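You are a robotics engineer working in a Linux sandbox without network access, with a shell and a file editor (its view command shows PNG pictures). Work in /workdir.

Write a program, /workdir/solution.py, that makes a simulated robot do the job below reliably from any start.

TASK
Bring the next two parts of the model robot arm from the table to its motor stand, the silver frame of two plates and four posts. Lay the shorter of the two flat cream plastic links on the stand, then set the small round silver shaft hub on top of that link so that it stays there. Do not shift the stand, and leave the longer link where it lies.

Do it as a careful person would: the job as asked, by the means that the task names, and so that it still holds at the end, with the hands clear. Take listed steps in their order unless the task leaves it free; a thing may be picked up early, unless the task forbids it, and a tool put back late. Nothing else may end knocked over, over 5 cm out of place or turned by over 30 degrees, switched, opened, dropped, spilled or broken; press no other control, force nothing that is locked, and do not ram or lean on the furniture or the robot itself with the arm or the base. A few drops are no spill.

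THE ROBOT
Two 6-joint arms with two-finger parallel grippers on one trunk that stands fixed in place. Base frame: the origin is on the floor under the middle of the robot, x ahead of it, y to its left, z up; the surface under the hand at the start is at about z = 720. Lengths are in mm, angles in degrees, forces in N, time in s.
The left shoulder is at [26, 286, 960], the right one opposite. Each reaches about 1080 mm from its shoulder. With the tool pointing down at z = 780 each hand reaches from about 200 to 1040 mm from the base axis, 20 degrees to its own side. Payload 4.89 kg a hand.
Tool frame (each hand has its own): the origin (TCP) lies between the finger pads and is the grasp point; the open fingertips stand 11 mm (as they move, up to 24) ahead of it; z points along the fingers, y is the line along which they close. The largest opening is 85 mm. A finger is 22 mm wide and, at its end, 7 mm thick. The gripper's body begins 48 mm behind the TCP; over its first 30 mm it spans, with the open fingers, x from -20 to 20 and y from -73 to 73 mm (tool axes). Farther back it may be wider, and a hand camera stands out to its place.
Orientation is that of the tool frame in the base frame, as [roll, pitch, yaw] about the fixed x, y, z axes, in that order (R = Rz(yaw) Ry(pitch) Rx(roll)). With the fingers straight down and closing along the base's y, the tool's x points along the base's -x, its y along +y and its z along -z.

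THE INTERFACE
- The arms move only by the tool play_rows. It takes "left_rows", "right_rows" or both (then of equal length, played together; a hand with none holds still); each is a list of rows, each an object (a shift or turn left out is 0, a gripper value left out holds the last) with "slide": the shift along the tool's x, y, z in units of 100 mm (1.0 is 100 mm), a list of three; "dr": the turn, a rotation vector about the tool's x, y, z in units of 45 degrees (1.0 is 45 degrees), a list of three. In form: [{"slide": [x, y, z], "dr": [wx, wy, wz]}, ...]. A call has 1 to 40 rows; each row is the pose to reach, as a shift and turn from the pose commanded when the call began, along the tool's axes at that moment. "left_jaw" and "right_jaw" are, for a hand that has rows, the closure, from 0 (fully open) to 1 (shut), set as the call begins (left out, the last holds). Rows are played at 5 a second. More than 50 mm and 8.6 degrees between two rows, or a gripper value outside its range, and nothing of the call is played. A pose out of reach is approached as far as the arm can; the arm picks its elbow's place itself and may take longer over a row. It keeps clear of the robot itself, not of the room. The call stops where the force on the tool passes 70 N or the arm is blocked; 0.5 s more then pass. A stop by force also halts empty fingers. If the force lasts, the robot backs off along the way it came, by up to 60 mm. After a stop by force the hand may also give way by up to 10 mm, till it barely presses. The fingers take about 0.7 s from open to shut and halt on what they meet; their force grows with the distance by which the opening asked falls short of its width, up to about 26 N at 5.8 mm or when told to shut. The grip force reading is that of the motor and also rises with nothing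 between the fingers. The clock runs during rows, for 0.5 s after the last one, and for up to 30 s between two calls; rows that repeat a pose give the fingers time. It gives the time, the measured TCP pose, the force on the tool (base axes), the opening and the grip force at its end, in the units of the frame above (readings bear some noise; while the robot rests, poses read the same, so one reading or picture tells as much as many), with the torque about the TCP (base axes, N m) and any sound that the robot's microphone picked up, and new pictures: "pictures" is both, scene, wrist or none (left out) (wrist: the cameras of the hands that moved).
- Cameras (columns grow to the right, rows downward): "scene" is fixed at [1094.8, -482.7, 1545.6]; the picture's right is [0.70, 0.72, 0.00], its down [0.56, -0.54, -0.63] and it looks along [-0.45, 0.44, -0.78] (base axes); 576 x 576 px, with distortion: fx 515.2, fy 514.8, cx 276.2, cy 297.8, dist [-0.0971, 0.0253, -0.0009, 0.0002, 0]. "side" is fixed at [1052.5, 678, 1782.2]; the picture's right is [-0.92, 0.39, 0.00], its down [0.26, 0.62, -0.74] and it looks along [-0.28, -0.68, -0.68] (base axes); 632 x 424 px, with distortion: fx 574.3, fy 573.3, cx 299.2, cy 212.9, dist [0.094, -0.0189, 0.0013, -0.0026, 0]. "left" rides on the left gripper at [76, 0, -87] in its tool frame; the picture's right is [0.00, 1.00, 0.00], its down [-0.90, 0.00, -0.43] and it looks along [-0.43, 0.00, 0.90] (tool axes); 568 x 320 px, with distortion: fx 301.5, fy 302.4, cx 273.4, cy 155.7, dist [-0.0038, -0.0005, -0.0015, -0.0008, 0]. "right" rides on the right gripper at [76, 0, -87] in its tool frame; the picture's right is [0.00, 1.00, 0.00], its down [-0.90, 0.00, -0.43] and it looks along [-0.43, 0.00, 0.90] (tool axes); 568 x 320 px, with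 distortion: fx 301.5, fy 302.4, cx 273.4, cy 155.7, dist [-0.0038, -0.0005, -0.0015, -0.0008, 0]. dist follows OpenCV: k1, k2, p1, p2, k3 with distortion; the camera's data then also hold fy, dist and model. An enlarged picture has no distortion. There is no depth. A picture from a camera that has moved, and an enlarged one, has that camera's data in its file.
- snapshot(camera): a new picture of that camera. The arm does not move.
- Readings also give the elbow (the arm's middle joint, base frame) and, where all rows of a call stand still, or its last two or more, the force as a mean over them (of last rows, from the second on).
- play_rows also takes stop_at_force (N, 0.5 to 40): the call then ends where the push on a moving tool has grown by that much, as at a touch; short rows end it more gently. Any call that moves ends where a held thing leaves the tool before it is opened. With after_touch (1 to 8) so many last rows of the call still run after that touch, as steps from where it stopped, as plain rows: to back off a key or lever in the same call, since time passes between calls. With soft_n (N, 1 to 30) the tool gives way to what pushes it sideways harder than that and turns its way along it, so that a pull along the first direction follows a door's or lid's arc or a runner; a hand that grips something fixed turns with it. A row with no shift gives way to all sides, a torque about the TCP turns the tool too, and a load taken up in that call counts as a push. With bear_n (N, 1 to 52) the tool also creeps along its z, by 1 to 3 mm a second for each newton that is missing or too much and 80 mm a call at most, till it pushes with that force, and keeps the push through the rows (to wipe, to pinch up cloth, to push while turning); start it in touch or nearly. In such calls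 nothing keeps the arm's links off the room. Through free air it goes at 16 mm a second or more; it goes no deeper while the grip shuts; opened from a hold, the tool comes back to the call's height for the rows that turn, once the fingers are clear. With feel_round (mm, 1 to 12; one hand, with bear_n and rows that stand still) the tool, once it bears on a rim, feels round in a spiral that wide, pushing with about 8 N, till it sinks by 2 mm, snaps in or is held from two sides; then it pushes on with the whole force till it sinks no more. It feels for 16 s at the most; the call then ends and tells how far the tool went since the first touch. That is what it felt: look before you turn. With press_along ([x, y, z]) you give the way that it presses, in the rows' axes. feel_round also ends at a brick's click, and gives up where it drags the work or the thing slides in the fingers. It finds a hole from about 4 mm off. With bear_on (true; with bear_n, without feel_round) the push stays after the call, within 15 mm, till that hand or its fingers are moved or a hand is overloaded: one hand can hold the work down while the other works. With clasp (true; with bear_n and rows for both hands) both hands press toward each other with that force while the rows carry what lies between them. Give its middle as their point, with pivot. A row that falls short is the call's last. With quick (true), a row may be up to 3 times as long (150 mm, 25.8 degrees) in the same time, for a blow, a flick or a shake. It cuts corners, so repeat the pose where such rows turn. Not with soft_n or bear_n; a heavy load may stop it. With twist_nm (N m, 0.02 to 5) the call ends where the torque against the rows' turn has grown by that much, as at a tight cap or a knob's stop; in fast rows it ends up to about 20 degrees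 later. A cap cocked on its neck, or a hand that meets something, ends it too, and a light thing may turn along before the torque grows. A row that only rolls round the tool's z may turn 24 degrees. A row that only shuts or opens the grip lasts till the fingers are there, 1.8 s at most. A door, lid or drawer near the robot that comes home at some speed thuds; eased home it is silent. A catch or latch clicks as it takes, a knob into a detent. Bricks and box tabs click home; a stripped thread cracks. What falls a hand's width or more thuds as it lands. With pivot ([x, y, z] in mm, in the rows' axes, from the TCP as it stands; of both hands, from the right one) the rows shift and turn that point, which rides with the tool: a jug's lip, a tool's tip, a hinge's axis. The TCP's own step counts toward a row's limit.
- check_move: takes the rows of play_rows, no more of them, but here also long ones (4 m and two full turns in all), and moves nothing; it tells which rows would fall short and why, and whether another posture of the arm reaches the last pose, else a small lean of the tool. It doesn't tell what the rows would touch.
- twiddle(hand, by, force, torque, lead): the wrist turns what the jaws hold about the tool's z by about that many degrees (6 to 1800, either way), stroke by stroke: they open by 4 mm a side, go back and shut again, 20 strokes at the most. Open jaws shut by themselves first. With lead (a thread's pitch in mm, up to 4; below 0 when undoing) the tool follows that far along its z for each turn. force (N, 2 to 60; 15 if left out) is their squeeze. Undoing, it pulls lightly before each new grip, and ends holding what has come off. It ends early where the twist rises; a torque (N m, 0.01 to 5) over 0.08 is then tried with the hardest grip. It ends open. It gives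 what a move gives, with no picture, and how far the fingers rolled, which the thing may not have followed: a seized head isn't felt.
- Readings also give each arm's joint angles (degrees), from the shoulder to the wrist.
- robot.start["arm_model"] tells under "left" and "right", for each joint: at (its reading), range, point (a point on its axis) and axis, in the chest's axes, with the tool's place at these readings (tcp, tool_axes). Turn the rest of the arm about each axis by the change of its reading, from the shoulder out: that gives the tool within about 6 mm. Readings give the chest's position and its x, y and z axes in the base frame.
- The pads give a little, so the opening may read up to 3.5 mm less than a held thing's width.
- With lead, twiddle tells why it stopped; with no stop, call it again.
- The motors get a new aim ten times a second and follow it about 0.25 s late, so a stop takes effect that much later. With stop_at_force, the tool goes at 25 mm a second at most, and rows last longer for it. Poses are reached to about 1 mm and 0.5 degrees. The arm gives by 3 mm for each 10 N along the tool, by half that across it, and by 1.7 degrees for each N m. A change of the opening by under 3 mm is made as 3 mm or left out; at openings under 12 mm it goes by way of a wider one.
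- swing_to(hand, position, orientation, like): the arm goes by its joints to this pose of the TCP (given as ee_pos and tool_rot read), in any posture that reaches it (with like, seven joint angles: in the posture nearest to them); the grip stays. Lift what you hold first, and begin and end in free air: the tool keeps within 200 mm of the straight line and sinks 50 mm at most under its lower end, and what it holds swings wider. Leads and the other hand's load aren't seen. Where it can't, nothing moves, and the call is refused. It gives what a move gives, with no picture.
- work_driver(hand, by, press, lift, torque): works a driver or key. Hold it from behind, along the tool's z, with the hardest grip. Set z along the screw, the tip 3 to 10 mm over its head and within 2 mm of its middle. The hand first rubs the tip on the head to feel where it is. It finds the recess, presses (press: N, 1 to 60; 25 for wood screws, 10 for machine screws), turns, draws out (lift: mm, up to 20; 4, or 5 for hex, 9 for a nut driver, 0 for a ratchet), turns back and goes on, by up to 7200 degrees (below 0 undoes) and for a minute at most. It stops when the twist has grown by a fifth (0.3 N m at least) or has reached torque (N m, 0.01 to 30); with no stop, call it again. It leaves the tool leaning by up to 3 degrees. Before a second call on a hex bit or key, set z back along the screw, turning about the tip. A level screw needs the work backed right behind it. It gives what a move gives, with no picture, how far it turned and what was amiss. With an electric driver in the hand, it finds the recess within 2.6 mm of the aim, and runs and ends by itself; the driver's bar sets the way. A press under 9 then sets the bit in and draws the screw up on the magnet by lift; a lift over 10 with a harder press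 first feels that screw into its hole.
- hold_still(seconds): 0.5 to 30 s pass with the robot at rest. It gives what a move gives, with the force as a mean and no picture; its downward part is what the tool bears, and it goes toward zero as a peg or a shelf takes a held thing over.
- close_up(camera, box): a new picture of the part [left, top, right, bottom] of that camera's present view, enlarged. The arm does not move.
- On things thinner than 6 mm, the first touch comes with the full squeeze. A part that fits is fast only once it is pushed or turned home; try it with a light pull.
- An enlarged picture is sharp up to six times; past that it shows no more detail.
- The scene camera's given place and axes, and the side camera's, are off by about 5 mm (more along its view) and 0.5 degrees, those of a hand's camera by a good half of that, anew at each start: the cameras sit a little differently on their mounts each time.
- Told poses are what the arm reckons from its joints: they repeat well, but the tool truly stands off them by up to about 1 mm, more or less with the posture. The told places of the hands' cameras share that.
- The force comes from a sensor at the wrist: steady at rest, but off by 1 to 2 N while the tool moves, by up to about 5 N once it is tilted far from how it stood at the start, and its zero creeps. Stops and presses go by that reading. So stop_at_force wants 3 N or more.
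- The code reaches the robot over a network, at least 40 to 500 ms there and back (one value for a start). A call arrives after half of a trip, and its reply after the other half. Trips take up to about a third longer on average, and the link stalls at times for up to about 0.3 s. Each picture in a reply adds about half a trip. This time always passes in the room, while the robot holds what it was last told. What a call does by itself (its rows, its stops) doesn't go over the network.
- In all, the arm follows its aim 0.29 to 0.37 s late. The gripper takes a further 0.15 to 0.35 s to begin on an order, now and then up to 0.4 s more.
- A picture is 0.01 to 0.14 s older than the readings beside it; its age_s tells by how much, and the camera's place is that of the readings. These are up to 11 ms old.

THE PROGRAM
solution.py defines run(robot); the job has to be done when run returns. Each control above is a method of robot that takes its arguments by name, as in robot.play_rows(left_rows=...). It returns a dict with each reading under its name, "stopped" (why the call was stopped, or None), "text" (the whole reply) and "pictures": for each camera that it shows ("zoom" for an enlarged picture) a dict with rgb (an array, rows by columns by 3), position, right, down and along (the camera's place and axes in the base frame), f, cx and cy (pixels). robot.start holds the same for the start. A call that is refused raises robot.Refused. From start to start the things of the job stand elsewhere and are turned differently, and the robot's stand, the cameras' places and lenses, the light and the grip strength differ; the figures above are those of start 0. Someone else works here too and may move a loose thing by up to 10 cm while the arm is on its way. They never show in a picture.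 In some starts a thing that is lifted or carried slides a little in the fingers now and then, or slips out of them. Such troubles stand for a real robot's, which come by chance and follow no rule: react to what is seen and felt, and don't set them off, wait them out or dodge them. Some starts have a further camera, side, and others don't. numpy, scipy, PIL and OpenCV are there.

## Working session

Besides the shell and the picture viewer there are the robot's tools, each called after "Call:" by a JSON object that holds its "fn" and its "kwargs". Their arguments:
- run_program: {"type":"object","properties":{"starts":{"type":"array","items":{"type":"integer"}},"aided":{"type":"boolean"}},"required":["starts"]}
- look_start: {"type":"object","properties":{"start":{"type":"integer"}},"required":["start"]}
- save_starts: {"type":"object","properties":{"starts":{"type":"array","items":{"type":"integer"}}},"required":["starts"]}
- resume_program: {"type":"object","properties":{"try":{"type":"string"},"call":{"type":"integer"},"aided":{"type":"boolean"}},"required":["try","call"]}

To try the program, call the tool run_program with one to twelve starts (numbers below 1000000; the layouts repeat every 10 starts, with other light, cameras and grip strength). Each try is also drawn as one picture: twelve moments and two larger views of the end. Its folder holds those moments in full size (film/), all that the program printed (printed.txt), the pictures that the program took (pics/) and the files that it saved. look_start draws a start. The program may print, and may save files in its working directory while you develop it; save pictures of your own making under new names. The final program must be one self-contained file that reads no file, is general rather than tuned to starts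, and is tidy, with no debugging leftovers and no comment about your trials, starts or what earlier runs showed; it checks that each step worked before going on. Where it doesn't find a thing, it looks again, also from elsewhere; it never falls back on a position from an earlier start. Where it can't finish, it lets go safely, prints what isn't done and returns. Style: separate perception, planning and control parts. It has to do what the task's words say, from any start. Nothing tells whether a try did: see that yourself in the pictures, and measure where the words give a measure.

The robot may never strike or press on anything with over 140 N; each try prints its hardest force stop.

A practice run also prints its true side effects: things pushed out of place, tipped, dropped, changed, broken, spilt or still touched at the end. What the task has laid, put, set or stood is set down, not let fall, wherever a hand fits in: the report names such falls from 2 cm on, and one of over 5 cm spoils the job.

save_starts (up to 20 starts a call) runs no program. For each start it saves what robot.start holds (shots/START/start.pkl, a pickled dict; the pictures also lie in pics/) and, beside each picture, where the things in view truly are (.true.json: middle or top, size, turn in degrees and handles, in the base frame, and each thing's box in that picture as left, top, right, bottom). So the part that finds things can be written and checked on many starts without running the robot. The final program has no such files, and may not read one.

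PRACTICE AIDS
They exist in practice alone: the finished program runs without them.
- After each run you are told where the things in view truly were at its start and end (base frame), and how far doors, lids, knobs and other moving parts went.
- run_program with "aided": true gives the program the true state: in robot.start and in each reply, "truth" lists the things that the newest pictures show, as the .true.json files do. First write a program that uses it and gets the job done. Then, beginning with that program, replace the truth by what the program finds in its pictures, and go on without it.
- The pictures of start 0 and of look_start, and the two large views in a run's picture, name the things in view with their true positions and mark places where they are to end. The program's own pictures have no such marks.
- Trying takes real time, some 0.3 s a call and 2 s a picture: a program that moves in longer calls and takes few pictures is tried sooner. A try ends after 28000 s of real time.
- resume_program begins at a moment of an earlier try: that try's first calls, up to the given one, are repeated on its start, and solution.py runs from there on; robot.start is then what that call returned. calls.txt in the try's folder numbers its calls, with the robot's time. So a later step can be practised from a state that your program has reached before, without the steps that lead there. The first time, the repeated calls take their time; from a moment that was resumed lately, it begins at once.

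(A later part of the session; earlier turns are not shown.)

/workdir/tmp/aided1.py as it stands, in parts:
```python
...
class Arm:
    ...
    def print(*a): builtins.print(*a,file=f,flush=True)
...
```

Call:
{"fn": "run_program", "kwargs": {"starts": [130,131,132,133,134,135,136,137,138,139]}}

```text
start 130: the program ran to its end; ended at 153 s after 76 calls; force stops 0; side effects: none; picture: runs/032_start130/film.png
truly, at the start (base frame, mm): short link middle [653.0, -132.0, 728.0], turned -164.0 degrees; motor stand middle [997.0, -146.0, 799.0], turned -98.0 degrees; shaft hub middle [622.0, 30.0, 726.0], turned 55.0 degrees; printed wheel middle [772.0, -252.0, 760.0], turned to 0.0 degrees (shut 0.0, open 360.0); motor test rig middle [772.0, -180.0, 751.0], turned -90.0 degrees; long link middle [600.0, -421.0, 728.0], turned -90.0 degrees; speed knob middle [759.0, -118.0, 752.0], turned to 0.0 degrees (shut 0.0, open 270.0); test probe middle [754.0, -360.0, 726.0], turned -90.0 degrees; direction switch middle [789.0, -125.0, 756.0], turned to -0.0 degrees (shut -25.0, open 25.0); USB plug middle [848.0, -198.0, 752.0], turned -96.0 degrees; left outlet box switch middle [776.0, 162.0, 750.0], turned to 10.0 degrees (shut -10.0, open 10.0); power supply plug middle [775.0, 98.0, 757.0], turned -90.0 degrees; USB cable middle [862.0, -329.0, 735.0]; black meter lead middle [840.0, -160.0, 732.0]; wire connector middle [980.0, -230.0, 881.0], turned -102.0 degrees; link wire middle [868.0, -139.0, 731.0], turned -96.0 degrees
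truly, at the end (base frame, mm): short link middle [994.0, -141.0, 887.0], turned 67.0 degrees; motor stand middle [997.0, -146.0, 799.0], turned -98.0 degrees; shaft hub middle [981.0, -170.0, 902.0], turned 61.0 degrees; printed wheel middle [772.0, -252.0, 760.0], turned to 0.0 degrees (shut 0.0, open 360.0); speed knob middle [759.0, -118.0, 752.0], turned to 0.0 degrees (shut 0.0, open 270.0); motor test rig middle [772.0, -180.0, 751.0], turned -90.0 degrees; long link middle [600.0, -421.0, 728.0], turned -90.0 degrees; direction switch middle [789.0, -125.0, 756.0], turned to -0.0 degrees (shut -25.0, open 25.0); test probe middle [754.0, -360.0, 726.0], turned -90.0 degrees; USB plug middle [848.0, -198.0, 752.0], turned -96.0 degrees; wire connector middle [980.0, -230.0, 881.0], turned -102.0 degrees; black meter lead middle [840.0, -160.0, 732.0]
truly, parts that move: printed wheel turns from 0 (shut) to 360 (open) degrees: 0 at the start, 0 to 0 on the way, 0 at the end; speed knob turns from 0 (shut) to 270 (open) degrees: 0 at the start, 0 to 0 on the way, 0 at the end; direction switch turns from -25 (shut) to 25 (open) degrees: -0 at the start, -0 to -0 on the way, -0 at the end; left outlet box switch turns from -10 (shut) to 10 (open) degrees: 10 at the start, 10 to 10 on the way, 10 at the end; meter dial turns from 0 (shut) to 270 (open) degrees: 0 at the start, 0 to 0 on the way, 0 at the end; space bar slides from 0 (shut) to 2 (open) mm: -0 at the start, -0 to -0 on the way, -0 at the end; test button slides from 0 (shut) to 2 (open) mm: -0 at the start, -0 to -0 on the way, -0 at the end; voltage trimmer turns from 0 (shut) to 240 (open) degrees: 120 at the start, 120 to 120 on the way, 120 at the end
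Done: the short link lies on the stand and the shaft hub stands on it.

start 131: the program ran to its end; ended at 133 s after 76 calls; force stops 0; side effects: none; picture: runs/032_start131/film.png
truly, at the start (base frame, mm): short link middle [552.0, 68.0, 728.0], turned -61.0 degrees; motor stand middle [997.0, -46.0, 799.0], turned -98.0 degrees; shaft hub middle [515.0, -59.0, 726.0], turned 30.0 degrees; power supply plug middle [775.0, 198.0, 757.0], turned -90.0 degrees; left outlet box switch middle [776.0, 262.0, 750.0], turned to 10.0 degrees (shut -10.0, open 10.0); power supply cord middle [749.0, 153.0, 735.0]; printed wheel middle [772.0, -152.0, 760.0], turned to 0.0 degrees (shut 0.0, open 360.0); long link middle [600.0, -321.0, 728.0], turned -90.0 degrees; test probe middle [754.0, -260.0, 726.0], turned -90.0 degrees; motor test rig middle [772.0, -80.0, 751.0], turned -90.0 degrees; speed knob middle [759.0, -18.0, 752.0], turned to 0.0 degrees (shut 0.0, open 270.0); direction switch middle [789.0, -25.0, 756.0], turned to -0.0 degrees (shut -25.0, open 25.0); motor return lead middle [798.0, 84.0, 726.0]; USB plug middle [848.0, -98.0, 752.0], turned -96.0 degrees; motor lead middle [827.0, 71.0, 726.0]; USB cable middle [862.0, -229.0, 735.0]
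truly, at the end (base frame, mm): short link middle [995.0, -50.0, 887.0], turned -118.0 degrees; motor stand middle [997.0, -46.0, 799.0], turned -98.0 degrees; shaft hub middle [1011.0, -20.0, 902.0], turned 40.0 degrees; long link middle [600.0, -321.0, 728.0], turned -90.0 degrees; printed wheel middle [772.0, -152.0, 760.0], turned to 0.0 degrees (shut 0.0, open 360.0); test probe middle [754.0, -260.0, 726.0], turned -90.0 degrees; motor test rig middle [772.0, -80.0, 751.0], turned -90.0 degrees; speed knob middle [759.0, -18.0, 752.0], turned to 0.0 degrees (shut 0.0, open 270.0); USB cable middle [862.0, -229.0, 735.0]
truly, parts that move: left outlet box switch turns from -10 (shut) to 10 (open) degrees: 10 at the start, 10 to 10 on the way, 10 at the end; printed wheel turns from 0 (shut) to 360 (open) degrees: 0 at the start, 0 to 0 on the way, 0 at the end; speed knob turns from 0 (shut) to 270 (open) degrees: 0 at the start, 0 to 0 on the way, 0 at the end; direction switch turns from -25 (shut) to 25 (open) degrees: -0 at the start, -0 to -0 on the way, -0 at the end; space bar slides from 0 (shut) to 2 (open) mm: -0 at the start, -0 to -0 on the way, -0 at the end; meter dial turns from 0 (shut) to 270 (open) degrees: 0 at the start, 0 to 0 on the way, 0 at the end; enter key slides from 0 (shut) to 2 (open) mm: -0 at the start, -0 to -0 on the way, -0 at the end; test button slides from 0 (shut) to 2 (open) mm: -0 at the start, -0 to -0 on the way, -0 at the end
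Done: the short link lies on the stand and the shaft hub stands on it.

start 132: the program ran to its end; ended at 130 s after 76 calls; force stops 0; side effects: none; picture: runs/032_start132/film.png
truly, at the start (base frame, mm): short link middle [533.0, -6.0, 728.0], turned 67.0 degrees; motor stand middle [997.0, -96.0, 799.0], turned -98.0 degrees; shaft hub middle [646.0, 2.0, 726.0], turned -69.0 degrees; left outlet box switch middle [776.0, 212.0, 750.0], turned to 10.0 degrees (shut -10.0, open 10.0); long link middle [600.0, -371.0, 728.0], turned -90.0 degrees; power supply plug middle [775.0, 148.0, 757.0], turned -90.0 degrees; printed wheel middle [772.0, -202.0, 760.0], turned to 0.0 degrees (shut 0.0, open 360.0); power supply cord middle [749.0, 103.0, 735.0]; test probe middle [754.0, -310.0, 726.0], turned -90.0 degrees; motor test rig middle [772.0, -130.0, 751.0], turned -90.0 degrees; speed knob middle [759.0, -68.0, 752.0], turned to 0.0 degrees (shut 0.0, open 270.0)
truly, at the end (base frame, mm): short link middle [1000.0, -91.0, 887.0], turned 60.0 degrees; motor stand middle [997.0, -96.0, 799.0], turned -98.0 degrees; shaft hub middle [984.0, -120.0, 902.0], turned -69.0 degrees; printed wheel middle [772.0, -202.0, 760.0], turned to 0.0 degrees (shut 0.0, open 360.0); long link middle [600.0, -371.0, 728.0], turned -90.0 degrees; test probe middle [754.0, -310.0, 726.0], turned -90.0 degrees; motor test rig middle [772.0, -130.0, 751.0], turned -90.0 degrees; speed knob middle [759.0, -68.0, 752.0], turned to 0.0 degrees (shut 0.0, open 270.0); direction switch middle [789.0, -75.0, 756.0], turned to -0.0 degrees (shut -25.0, open 25.0); USB plug middle [848.0, -148.0, 752.0], turned -96.0 degrees; wire connector middle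 [980.0, -180.0, 881.0], turned -102.0 degrees; USB cable middle [862.0, -279.0, 735.0]
truly, parts that move: left outlet box switch turns from -10 (shut) to 10 (open) degrees: 10 at the start, 10 to 10 on the way, 10 at the end; printed wheel turns from 0 (shut) to 360 (open) degrees: 0 at the start, 0 to 0 on the way, 0 at the end; speed knob turns from 0 (shut) to 270 (open) degrees: 0 at the start, 0 to 0 on the way, 0 at the end; meter dial turns from 0 (shut) to 270 (open) degrees: 0 at the start, 0 to 0 on the way, 0 at the end; space bar slides from 0 (shut) to 2 (open) mm: -0 at the start, -0 to -0 on the way, -0 at the end; direction switch turns from -25 (shut) to 25 (open) degrees: -0 at the start, -0 to -0 on the way, -0 at the end; test button slides from 0 (shut) to 2 (open) mm: -0 at the start, -0 to -0 on the way, -0 at the end; voltage trimmer turns from 0 (shut) to 240 (open) degrees: 120 at the start, 120 to 120 on the way, 120 at the end
Done: the short link lies on the stand and the shaft hub stands on it.

start 133: the program ran to its end; ended at 162 s after 76 calls; force stops 0; side effects: none; picture: runs/032_start133/film.png
truly, at the start (base frame, mm): short link middle [457.0, -64.0, 728.0], turned 107.0 degrees; motor stand middle [947.0, -146.0, 799.0], turned -98.0 degrees; shaft hub middle [459.0, 134.0, 726.0], turned 92.0 degrees; printed wheel middle [722.0, -252.0, 760.0], turned to 0.0 degrees (shut 0.0, open 360.0); left outlet box switch middle [726.0, 162.0, 750.0], turned to 10.0 degrees (shut -10.0, open 10.0); long link middle [550.0, -421.0, 728.0], turned -90.0 degrees; power supply plug middle [725.0, 98.0, 757.0], turned -90.0 degrees; test probe middle [704.0, -360.0, 726.0], turned -90.0 degrees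; motor test rig middle [722.0, -180.0, 751.0], turned -90.0 degrees; speed knob middle [709.0, -118.0, 752.0], turned to 0.0 degrees (shut 0.0, open 270.0); direction switch middle [739.0, -125.0, 756.0], turned to -0.0 degrees (shut -25.0, open 25.0); USB plug middle [798.0, -198.0, 752.0], turned -96.0 degrees; wire connector middle [930.0, -230.0, 881.0], turned -102.0 degrees; USB cable middle [812.0, -329.0, 735.0]; power supply cord middle [699.0, 53.0, 735.0]; black meter lead middle [790.0, -160.0, 732.0]
truly, at the end (base frame, mm): short link middle [949.0, -142.0, 887.0], turned 69.0 degrees; motor stand middle [947.0, -146.0, 799.0], turned -98.0 degrees; shaft hub middle [936.0, -173.0, 902.0], turned 22.0 degrees; printed wheel middle [722.0, -252.0, 760.0], turned to 0.0 degrees (shut 0.0, open 360.0); speed knob middle [709.0, -118.0, 752.0], turned to 0.0 degrees (shut 0.0, open 270.0); motor test rig middle [722.0, -180.0, 751.0], turned -90.0 degrees; wire connector middle [930.0, -230.0, 881.0], turned -102.0 degrees; USB plug middle [798.0, -198.0, 752.0], turned -96.0 degrees; test probe middle [704.0, -360.0, 726.0], turned -90.0 degrees; long link middle [550.0, -421.0, 728.0], turned -90.0 degrees; black meter lead middle [790.0, -160.0, 732.0]; USB cable middle [812.0, -329.0, 735.0]; link wire middle [818.0, -139.0, 731.0], turned -96.0 degrees; link wire middle [823.0, -144.0, 731.0], turned -96.0 degrees; link wire middle [827.0, -149.0, 731.0], turned -96.0 degrees; link wire middle [832.0, -154.0, 731.0], turned -96.0 degrees
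truly, parts that move: printed wheel turns from 0 (shut) to 360 (open) degrees: 0 at the start, 0 to 0 on the way, 0 at the end; left outlet box switch turns from -10 (shut) to 10 (open) degrees: 10 at the start, 10 to 10 on the way, 10 at the end; speed knob turns from 0 (shut) to 270 (open) degrees: 0 at the start, 0 to 0 on the way, 0 at the end; direction switch turns from -25 (shut) to 25 (open) degrees: -0 at the start, -0 to -0 on the way, -0 at the end; meter dial turns from 0 (shut) to 270 (open) degrees: 0 at the start, 0 to 0 on the way, 0 at the end; space bar slides from 0 (shut) to 2 (open) mm: -0 at the start, -0 to -0 on the way, -0 at the end; test button slides from 0 (shut) to 2 (open) mm: -0 at the start, -0 to -0 on the way, -0 at the end; voltage trimmer turns from 0 (shut) to 240 (open) degrees: 120 at the start, 120 to 120 on the way, 120 at the end
Done: the short link lies on the stand and the shaft hub stands on it.

start 134: the program ran to its end; ended at 129 s after 76 calls; force stops 0; side effects: none; picture: runs/032_start134/film.png
truly, at the start (base frame, mm): short link middle [573.0, -262.0, 728.0], turned 141.0 degrees; motor stand middle [997.0, -146.0, 799.0], turned -98.0 degrees; shaft hub middle [619.0, -167.0, 726.0], turned 2.0 degrees; long link middle [600.0, -421.0, 728.0], turned -90.0 degrees; power supply plug middle [775.0, 98.0, 757.0], turned -90.0 degrees; power supply cord middle [749.0, 53.0, 735.0]; left outlet box switch middle [776.0, 162.0, 750.0], turned to 10.0 degrees (shut -10.0, open 10.0); speed knob middle [759.0, -118.0, 752.0], turned to 0.0 degrees (shut 0.0, open 270.0); direction switch middle [789.0, -125.0, 756.0], turned to -0.0 degrees (shut -25.0, open 25.0); motor return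 lead middle [798.0, -16.0, 726.0]; test probe middle [754.0, -360.0, 726.0], turned -90.0 degrees; motor lead middle [827.0, -29.0, 726.0]; motor test rig middle [772.0, -180.0, 751.0], turned -90.0 degrees; printed wheel middle [772.0, -252.0, 760.0], turned to 0.0 degrees (shut 0.0, open 360.0)
truly, at the end (base frame, mm): short link middle [999.0, -141.0, 887.0], turned 65.0 degrees; motor stand middle [997.0, -146.0, 799.0], turned -98.0 degrees; shaft hub middle [985.0, -170.0, 902.0], turned 2.0 degrees; printed wheel middle [772.0, -252.0, 760.0], turned to 0.0 degrees (shut 0.0, open 360.0); speed knob middle [759.0, -118.0, 752.0], turned to 0.0 degrees (shut 0.0, open 270.0); motor test rig middle [772.0, -180.0, 751.0], turned -90.0 degrees; long link middle [600.0, -421.0, 728.0], turned -90.0 degrees; direction switch middle [789.0, -125.0, 756.0], turned to -0.0 degrees (shut -25.0, open 25.0); test probe middle [754.0, -360.0, 726.0], turned -90.0 degrees; USB plug middle [848.0, -197.0, 752.0], turned -96.0 degrees; wire connector middle [980.0, -230.0, 881.0], turned -102.0 degrees; black meter lead middle [840.0, -160.0, 732.0]
truly, parts that move: left outlet box switch turns from -10 (shut) to 10 (open) degrees: 10 at the start, 10 to 10 on the way, 10 at the end; speed knob turns from 0 (shut) to 270 (open) degrees: 0 at the start, 0 to 0 on the way, 0 at the end; direction switch turns from -25 (shut) to 25 (open) degrees: -0 at the start, -0 to -0 on the way, -0 at the end; printed wheel turns from 0 (shut) to 360 (open) degrees: 0 at the start, 0 to 0 on the way, 0 at the end; meter dial turns from 0 (shut) to 270 (open) degrees: 0 at the start, 0 to 0 on the way, 0 at the end; space bar slides from 0 (shut) to 2 (open) mm: -0 at the start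, -0 to -0 on the way, -0 at the end; test button slides from 0 (shut) to 2 (open) mm: -0 at the start, -0 to -0 on the way, -0 at the end; voltage trimmer turns from 0 (shut) to 240 (open) degrees: 120 at the start, 120 to 120 on the way, 120 at the end
Done: the short link lies on the stand and the shaft hub stands on it.

start 135: the program ran to its end; ended at 137 s after 76 calls; force stops 0; side effects: none; picture: runs/032_start135/film.png
truly, at the start (base frame, mm): short link middle [601.0, -144.0, 728.0], turned -127.0 degrees; motor stand middle [1047.0, -146.0, 799.0], turned -98.0 degrees; shaft hub middle [707.0, -13.0, 726.0], turned -149.0 degrees; long link middle [650.0, -421.0, 728.0], turned -90.0 degrees; left outlet box switch middle [826.0, 162.0, 750.0], turned to 10.0 degrees (shut -10.0, open 10.0); power supply plug middle [825.0, 98.0, 757.0], turned -90.0 degrees; printed wheel middle [822.0, -252.0, 760.0], turned to 0.0 degrees (shut 0.0, open 360.0); speed knob middle [809.0, -118.0, 752.0], turned to 0.0 degrees (shut 0.0, open 270.0); power supply cord middle [799.0, 53.0, 735.0]; motor test rig middle [822.0, -180.0, 751.0], turned -90.0 degrees; test probe middle [804.0, -360.0, 726.0], turned -90.0 degrees
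truly, at the end (base frame, mm): short link middle [1044.0, -150.0, 887.0], turned -130.0 degrees; motor stand middle [1047.0, -146.0, 799.0], turned -98.0 degrees; shaft hub middle [1066.0, -124.0, 902.0], turned -160.0 degrees; printed wheel middle [822.0, -252.0, 760.0], turned to 0.0 degrees (shut 0.0, open 360.0); long link middle [650.0, -421.0, 728.0], turned -90.0 degrees; speed knob middle [809.0, -118.0, 752.0], turned to 0.0 degrees (shut 0.0, open 270.0); motor test rig middle [822.0, -180.0, 751.0], turned -90.0 degrees; direction switch middle [839.0, -125.0, 756.0], turned to -0.0 degrees (shut -25.0, open 25.0); test probe middle [804.0, -360.0, 726.0], turned -90.0 degrees
truly, parts that move: left outlet box switch turns from -10 (shut) to 10 (open) degrees: 10 at the start, 10 to 10 on the way, 10 at the end; printed wheel turns from 0 (shut) to 360 (open) degrees: 0 at the start, 0 to 0 on the way, 0 at the end; speed knob turns from 0 (shut) to 270 (open) degrees: 0 at the start, 0 to 0 on the way, 0 at the end; meter dial turns from 0 (shut) to 270 (open) degrees: 0 at the start, 0 to 0 on the way, 0 at the end; direction switch turns from -25 (shut) to 25 (open) degrees: -0 at the start, -0 to -0 on the way, -0 at the end; test button slides from 0 (shut) to 2 (open) mm: -0 at the start, -0 to -0 on the way, -0 at the end; voltage trimmer turns from 0 (shut) to 240 (open) degrees: 120 at the start, 120 to 120 on the way, 120 at the end; tweezers leg turns from 0 (shut) to 4 (open) degrees: -0 at the start, -0 to -0 on the way, -0 at the end
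Done: the short link lies on the stand and the shaft hub stands on it.

start 136: the program ran to its end; ended at 135 s after 76 calls; force stops 0; side effects: none; picture: runs/032_start136/film.png
truly, at the start (base frame, mm): short link middle [629.0, -202.0, 728.0], turned -58.0 degrees; motor stand middle [997.0, -96.0, 799.0], turned -98.0 degrees; shaft hub middle [562.0, 63.0, 726.0], turned -109.0 degrees; long link middle [600.0, -371.0, 728.0], turned -90.0 degrees; test probe middle [754.0, -310.0, 726.0], turned -90.0 degrees; power supply plug middle [775.0, 148.0, 757.0], turned -90.0 degrees; left outlet box switch middle [776.0, 212.0, 750.0], turned to 10.0 degrees (shut -10.0, open 10.0); printed wheel middle [772.0, -202.0, 760.0], turned to 0.0 degrees (shut 0.0, open 360.0); red meter lead middle [840.0, -465.0, 726.0]; power supply cord middle [749.0, 103.0, 735.0]; USB cable middle [862.0, -279.0, 735.0]; wire connector middle [980.0, -180.0, 881.0], turned -102.0 degrees; insulated screwdriver middle [744.0, -683.0, 726.0], turned 180.0 degrees; meter dial middle [940.0, -296.0, 755.0], turned to 0.0 degrees (shut 0.0, open 270.0)
truly, at the end (base frame, mm): short link middle [994.0, -100.0, 887.0], turned -120.0 degrees; motor stand middle [997.0, -96.0, 799.0], turned -98.0 degrees; shaft hub middle [1011.0, -70.0, 902.0], turned -119.0 degrees; printed wheel middle [772.0, -202.0, 760.0], turned to 0.0 degrees (shut 0.0, open 360.0); long link middle [600.0, -371.0, 728.0], turned -90.0 degrees; test probe middle [754.0, -310.0, 726.0], turned -90.0 degrees; motor test rig middle [772.0, -130.0, 751.0], turned -90.0 degrees; speed knob middle [759.0, -68.0, 752.0], turned to 0.0 degrees (shut 0.0, open 270.0); direction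 switch middle [789.0, -75.0, 756.0], turned to -0.0 degrees (shut -25.0, open 25.0); USB plug middle [848.0, -148.0, 752.0], turned -96.0 degrees; wire connector middle [980.0, -180.0, 881.0], turned -102.0 degrees; USB cable middle [862.0, -279.0, 735.0]
truly, parts that move: left outlet box switch turns from -10 (shut) to 10 (open) degrees: 10 at the start, 10 to 10 on the way, 10 at the end; printed wheel turns from 0 (shut) to 360 (open) degrees: 0 at the start, 0 to 0 on the way, 0 at the end; meter dial turns from 0 (shut) to 270 (open) degrees: 0 at the start, 0 to 0 on the way, 0 at the end; space bar slides from 0 (shut) to 2 (open) mm: -0 at the start, -0 to -0 on the way, -0 at the end; speed knob turns from 0 (shut) to 270 (open) degrees: 0 at the start, 0 to 0 on the way, 0 at the end; direction switch turns from -25 (shut) to 25 (open) degrees: -0 at the start, -0 to -0 on the way, -0 at the end; test button slides from 0 (shut) to 2 (open) mm: -0 at the start, -0 to -0 on the way, -0 at the end; voltage trimmer turns from 0 (shut) to 240 (open) degrees: 120 at the start, 120 to 120 on the way, 120 at the end
Done: the short link lies on the stand and the shaft hub stands on it.

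start 137: the program ran to its end; ended at 123 s after 76 calls; force stops 0; side effects: none; picture: runs/032_start137/film.png
truly, at the start (base frame, mm): short link middle [603.0, -87.0, 728.0], turned 63.0 degrees; motor stand middle [997.0, -146.0, 799.0], turned -98.0 degrees; shaft hub middle [652.0, 26.0, 726.0], turned -79.0 degrees; printed wheel middle [772.0, -252.0, 760.0], turned to 0.0 degrees (shut 0.0, open 360.0); test probe middle [754.0, -360.0, 726.0], turned -90.0 degrees; left outlet box switch middle [776.0, 162.0, 750.0], turned to 10.0 degrees (shut -10.0, open 10.0); motor test rig middle [772.0, -180.0, 751.0], turned -90.0 degrees; long link middle [600.0, -421.0, 728.0], turned -90.0 degrees; speed knob middle [759.0, -118.0, 752.0], turned to 0.0 degrees (shut 0.0, open 270.0); direction switch middle [789.0, -125.0, 756.0], turned to -0.0 degrees (shut -25.0, open 25.0); USB plug middle [848.0, -198.0, 752.0], turned -96.0 degrees; power supply plug middle [775.0, 98.0, 757.0], turned -90.0 degrees; wire connector middle [980.0, -230.0, 881.0], turned -102.0 degrees; USB cable middle [862.0, -329.0, 735.0]; black meter lead middle [840.0, -160.0, 732.0]; link wire middle [868.0, -139.0, 731.0], turned -96.0 degrees
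truly, at the end (base frame, mm): short link middle [1000.0, -141.0, 887.0], turned 65.0 degrees; motor stand middle [997.0, -146.0, 799.0], turned -98.0 degrees; shaft hub middle [986.0, -171.0, 902.0], turned -78.0 degrees; printed wheel middle [772.0, -252.0, 760.0], turned to 0.0 degrees (shut 0.0, open 360.0); speed knob middle [759.0, -118.0, 752.0], turned to 0.0 degrees (shut 0.0, open 270.0); motor test rig middle [772.0, -180.0, 751.0], turned -90.0 degrees; long link middle [600.0, -421.0, 728.0], turned -90.0 degrees; test probe middle [754.0, -360.0, 726.0], turned -90.0 degrees; USB plug middle [848.0, -198.0, 752.0], turned -96.0 degrees; wire connector middle [980.0, -230.0, 881.0], turned -102.0 degrees; black meter lead middle [840.0, -160.0, 732.0]
truly, parts that move: printed wheel turns from 0 (shut) to 360 (open) degrees: 0 at the start, 0 to 0 on the way, 0 at the end; left outlet box switch turns from -10 (shut) to 10 (open) degrees: 10 at the start, 10 to 10 on the way, 10 at the end; speed knob turns from 0 (shut) to 270 (open) degrees: 0 at the start, 0 to 0 on the way, 0 at the end; direction switch turns from -25 (shut) to 25 (open) degrees: -0 at the start, -0 to -0 on the way, -0 at the end; meter dial turns from 0 (shut) to 270 (open) degrees: 0 at the start, 0 to 0 on the way, 0 at the end; space bar slides from 0 (shut) to 2 (open) mm: -0 at the start, -0 to -0 on the way, -0 at the end; test button slides from 0 (shut) to 2 (open) mm: -0 at the start, -0 to -0 on the way, -0 at the end; voltage trimmer turns from 0 (shut) to 240 (open) degrees: 120 at the start, 120 to 120 on the way, 120 at the end
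Done: the short link lies on the stand and the shaft hub stands on it.

start 138: the program ran to its end; ended at 121 s after 76 calls; force stops 0; side effects: none; picture: runs/032_start138/film.png
truly, at the start (base frame, mm): short link middle [624.0, -209.0, 728.0], turned 52.0 degrees; motor stand middle [997.0, -146.0, 799.0], turned -98.0 degrees; shaft hub middle [517.0, -12.0, 726.0], turned 30.0 degrees; long link middle [600.0, -421.0, 728.0], turned -90.0 degrees; test probe middle [754.0, -360.0, 726.0], turned -90.0 degrees; printed wheel middle [772.0, -252.0, 760.0], turned to 0.0 degrees (shut 0.0, open 360.0); power supply plug middle [775.0, 98.0, 757.0], turned -90.0 degrees; left outlet box switch middle [776.0, 162.0, 750.0], turned to 10.0 degrees (shut -10.0, open 10.0); power supply cord middle [749.0, 53.0, 735.0]; USB cable middle [862.0, -329.0, 735.0]; red meter lead middle [840.0, -515.0, 726.0]; motor test rig middle [772.0, -180.0, 751.0], turned -90.0 degrees; USB plug middle [848.0, -197.0, 752.0], turned -96.0 degrees; speed knob middle [759.0, -118.0, 752.0], turned to 0.0 degrees (shut 0.0, open 270.0); direction switch middle [789.0, -125.0, 756.0], turned to -0.0 degrees (shut -25.0, open 25.0)
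truly, at the end (base frame, mm): short link middle [1000.0, -141.0, 887.0], turned 65.0 degrees; motor stand middle [997.0, -146.0, 799.0], turned -98.0 degrees; shaft hub middle [987.0, -170.0, 902.0], turned 35.0 degrees; printed wheel middle [772.0, -252.0, 760.0], turned to 0.0 degrees (shut 0.0, open 360.0); speed knob middle [759.0, -118.0, 752.0], turned to 0.0 degrees (shut 0.0, open 270.0); motor test rig middle [772.0, -180.0, 751.0], turned -90.0 degrees; long link middle [600.0, -421.0, 728.0], turned -90.0 degrees; direction switch middle [789.0, -125.0, 756.0], turned to -0.0 degrees (shut -25.0, open 25.0); test probe middle [754.0, -360.0, 726.0], turned -90.0 degrees; USB plug middle [848.0, -197.0, 752.0], turned -96.0 degrees; wire connector middle [980.0, -230.0, 881.0], turned -102.0 degrees; black meter lead middle [840.0, -160.0, 732.0]
truly, parts that move: printed wheel turns from 0 (shut) to 360 (open) degrees: 0 at the start, 0 to 0 on the way, 0 at the end; left outlet box switch turns from -10 (shut) to 10 (open) degrees: 10 at the start, 10 to 10 on the way, 10 at the end; speed knob turns from 0 (shut) to 270 (open) degrees: 0 at the start, 0 to 0 on the way, 0 at the end; direction switch turns from -25 (shut) to 25 (open) degrees: -0 at the start, -0 to -0 on the way, -0 at the end; meter dial turns from 0 (shut) to 270 (open) degrees: 0 at the start, 0 to 0 on the way, 0 at the end; space bar slides from 0 (shut) to 2 (open) mm: -0 at the start, -0 to -0 on the way, -0 at the end; test button slides from 0 (shut) to 2 (open) mm: -0 at the start, -0 to -0 on the way, -0 at the end; voltage trimmer turns from 0 (shut) to 240 (open) degrees: 120 at the start, 120 to 120 on the way, 120 at the end
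Done: the short link lies on the stand and the shaft hub stands on it.

start 139: the program ran to its end; ended at 354 s after 199 calls; force stops 0; side effects: none; picture: runs/032_start139/film.png
truly, at the start (base frame, mm): short link middle [572.0, -133.0, 728.0], turned 103.0 degrees; motor stand middle [997.0, -96.0, 799.0], turned -98.0 degrees; shaft hub middle [654.0, 129.0, 726.0], turned 23.0 degrees; left outlet box switch middle [776.0, 212.0, 750.0], turned to 10.0 degrees (shut -10.0, open 10.0); power supply plug middle [775.0, 148.0, 757.0], turned -90.0 degrees; power supply cord middle [749.0, 103.0, 735.0]; long link middle [600.0, -371.0, 728.0], turned -90.0 degrees; printed wheel middle [772.0, -202.0, 760.0], turned to 0.0 degrees (shut 0.0, open 360.0); motor return lead middle [798.0, 34.0, 726.0]; power supply middle [942.0, 171.0, 745.0], turned -128.0 degrees; test probe middle [754.0, -310.0, 726.0], turned -90.0 degrees; motor test rig middle [772.0, -130.0, 751.0], turned -90.0 degrees; speed knob middle [759.0, -68.0, 752.0], turned to 0.0 degrees (shut 0.0, open 270.0); cooling fan middle [986.0, 212.0, 761.0], turned to 0.0 degrees (shut 0.0, open 360.0); motor lead middle [827.0, 21.0, 726.0]; direction switch middle [789.0, -75.0, 756.0], turned to -0.0 degrees (shut -25.0, open 25.0)
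truly, at the end (base frame, mm): short link middle [999.0, -92.0, 887.0], turned 60.0 degrees; motor stand middle [997.0, -96.0, 799.0], turned -98.0 degrees; shaft hub middle [981.0, -122.0, 902.0], turned -105.0 degrees; printed wheel middle [772.0, -202.0, 760.0], turned to 0.0 degrees (shut 0.0, open 360.0); long link middle [600.0, -371.0, 728.0], turned -90.0 degrees; test probe middle [754.0, -310.0, 726.0], turned -90.0 degrees; motor test rig middle [772.0, -130.0, 751.0], turned -90.0 degrees; speed knob middle [759.0, -68.0, 752.0], turned to 0.0 degrees (shut 0.0, open 270.0); direction switch middle [789.0, -75.0, 756.0], turned to -0.0 degrees (shut -25.0, open 25.0); USB plug middle [848.0, -148.0, 752.0], turned -96.0 degrees; wire connector middle [980.0, -180.0, 881.0], turned -102.0 degrees
truly, parts that move: left outlet box switch turns from -10 (shut) to 10 (open) degrees: 10 at the start, 10 to 10 on the way, 10 at the end; printed wheel turns from 0 (shut) to 360 (open) degrees: 0 at the start, 0 to 0 on the way, 0 at the end; speed knob turns from 0 (shut) to 270 (open) degrees: 0 at the start, 0 to 0 on the way, 0 at the end; cooling fan turns from 0 (shut) to 360 (open) degrees: 0 at the start, 0 to 0 on the way, 0 at the end; direction switch turns from -25 (shut) to 25 (open) degrees: -0 at the start, -0 to -0 on the way, -0 at the end; meter dial turns from 0 (shut) to 270 (open) degrees: 0 at the start, 0 to 0 on the way, 0 at the end; space bar slides from 0 (shut) to 2 (open) mm: -0 at the start, -0 to -0 on the way, -0 at the end; test button slides from 0 (shut) to 2 (open) mm: -0 at the start, -0 to -0 on the way, -0 at the end
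Trying again: the part slipped out of the fingers.
Trying again: the part slipped out of the fingers.
Trying again: the part slipped out of the fingers.
Done: the short link lies on the stand and the shaft hub stands on it.
```

View /workdir/runs/032_start139/film.png

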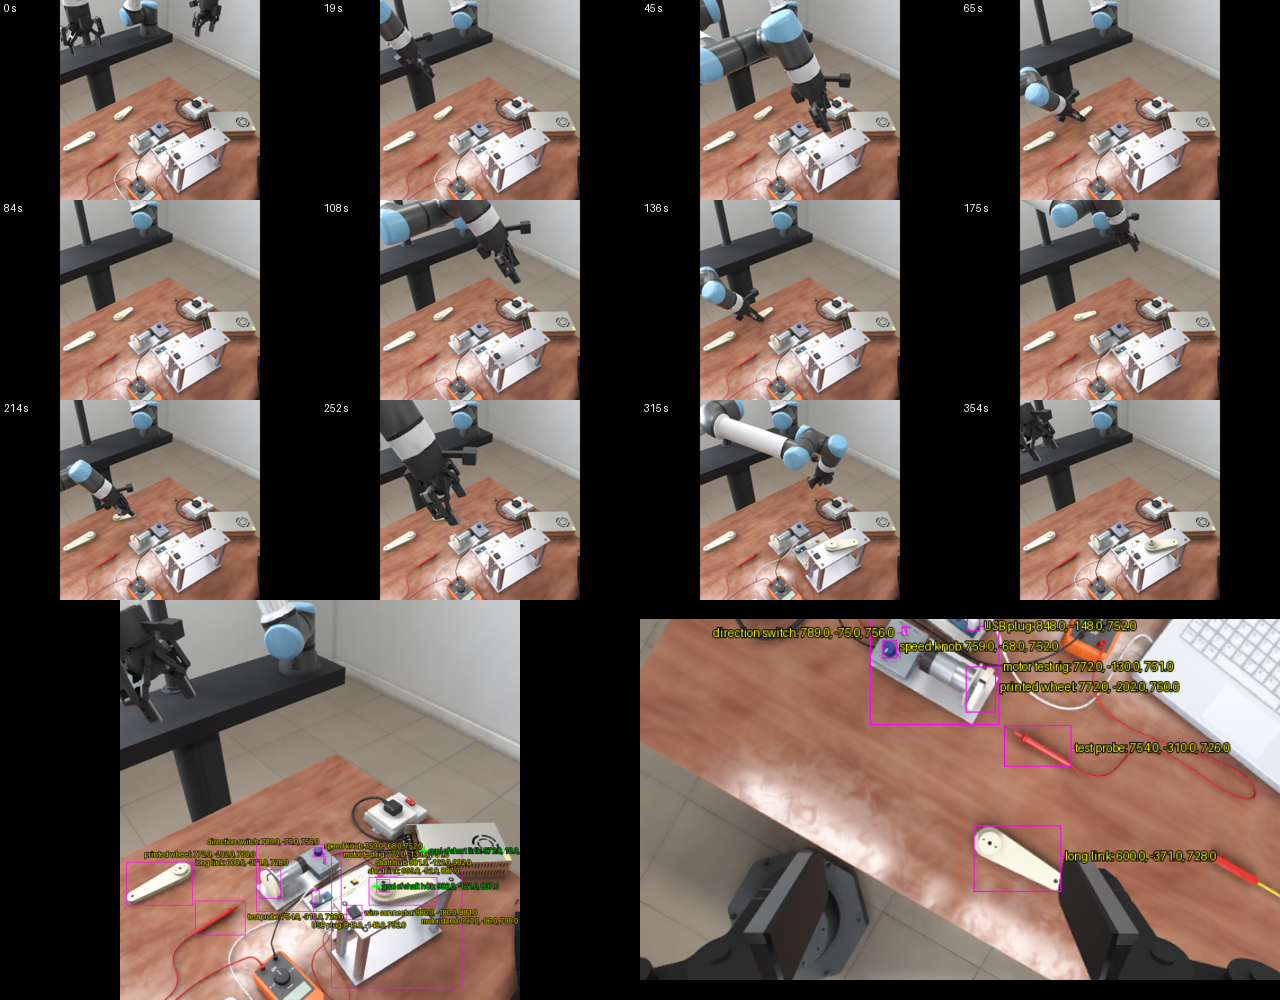

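```bash
cd /workdir; cmp solution.py runs/032_start139/solution.py && echo "solution.py is the file that ran"; python3 - <<'E'
import numpy as np
D={130:(994,-141,67,981,-170),131:(995,-50,-118,1011,-20),132:(1000,-91,60,984,-120),133:(949,-142,69,936,-173),134:(999,-141,65,985,-170),
135:(1044,-150,-130,1066,-124),136:(994,-100,-120,1011,-70),137:(1000,-141,65,986,-171),138:(1000,-141,65,987,-170),139:(999,-92,60,981,-122)}
print({k:round(float(np.hypot(x-33*np.cos(np.radians(a))-hx,y-33*np.sin(np.radians(a))-hy)),1) for k,(x,y,a,hx,hy) in D.items()})
E
grep -c "" runs/032_start139/calls.txt; ls runs/032_start139/film; ls runs/032_start139/pics | tail -4; grep -l "slipped" runs/027*/printed.txt runs/028*/printed.txt runs/032*/printed.txt
```

```text
solution.py is the file that ran
{130: 1.4, 131: 1.0, 132: 0.7, 133: 1.2, 134: 0.9, 135: 1.1, 136: 1.5, 137: 0.1, 138: 1.3, 139: 2.1}
199
00_0s.png
01_19s.png
02_45s.png
03_65s.png
04_84s.png
05_108s.png
06_136s.png
07_175s.png
08_214s.png
09_252s.png
10_315s.png
11_354s.png
231_zoom.json
231_zoom.png
233_zoom.json
233_zoom.png
runs/027_start117/printed.txt
runs/028_start129/printed.txt
runs/032_start139/printed.txt
```

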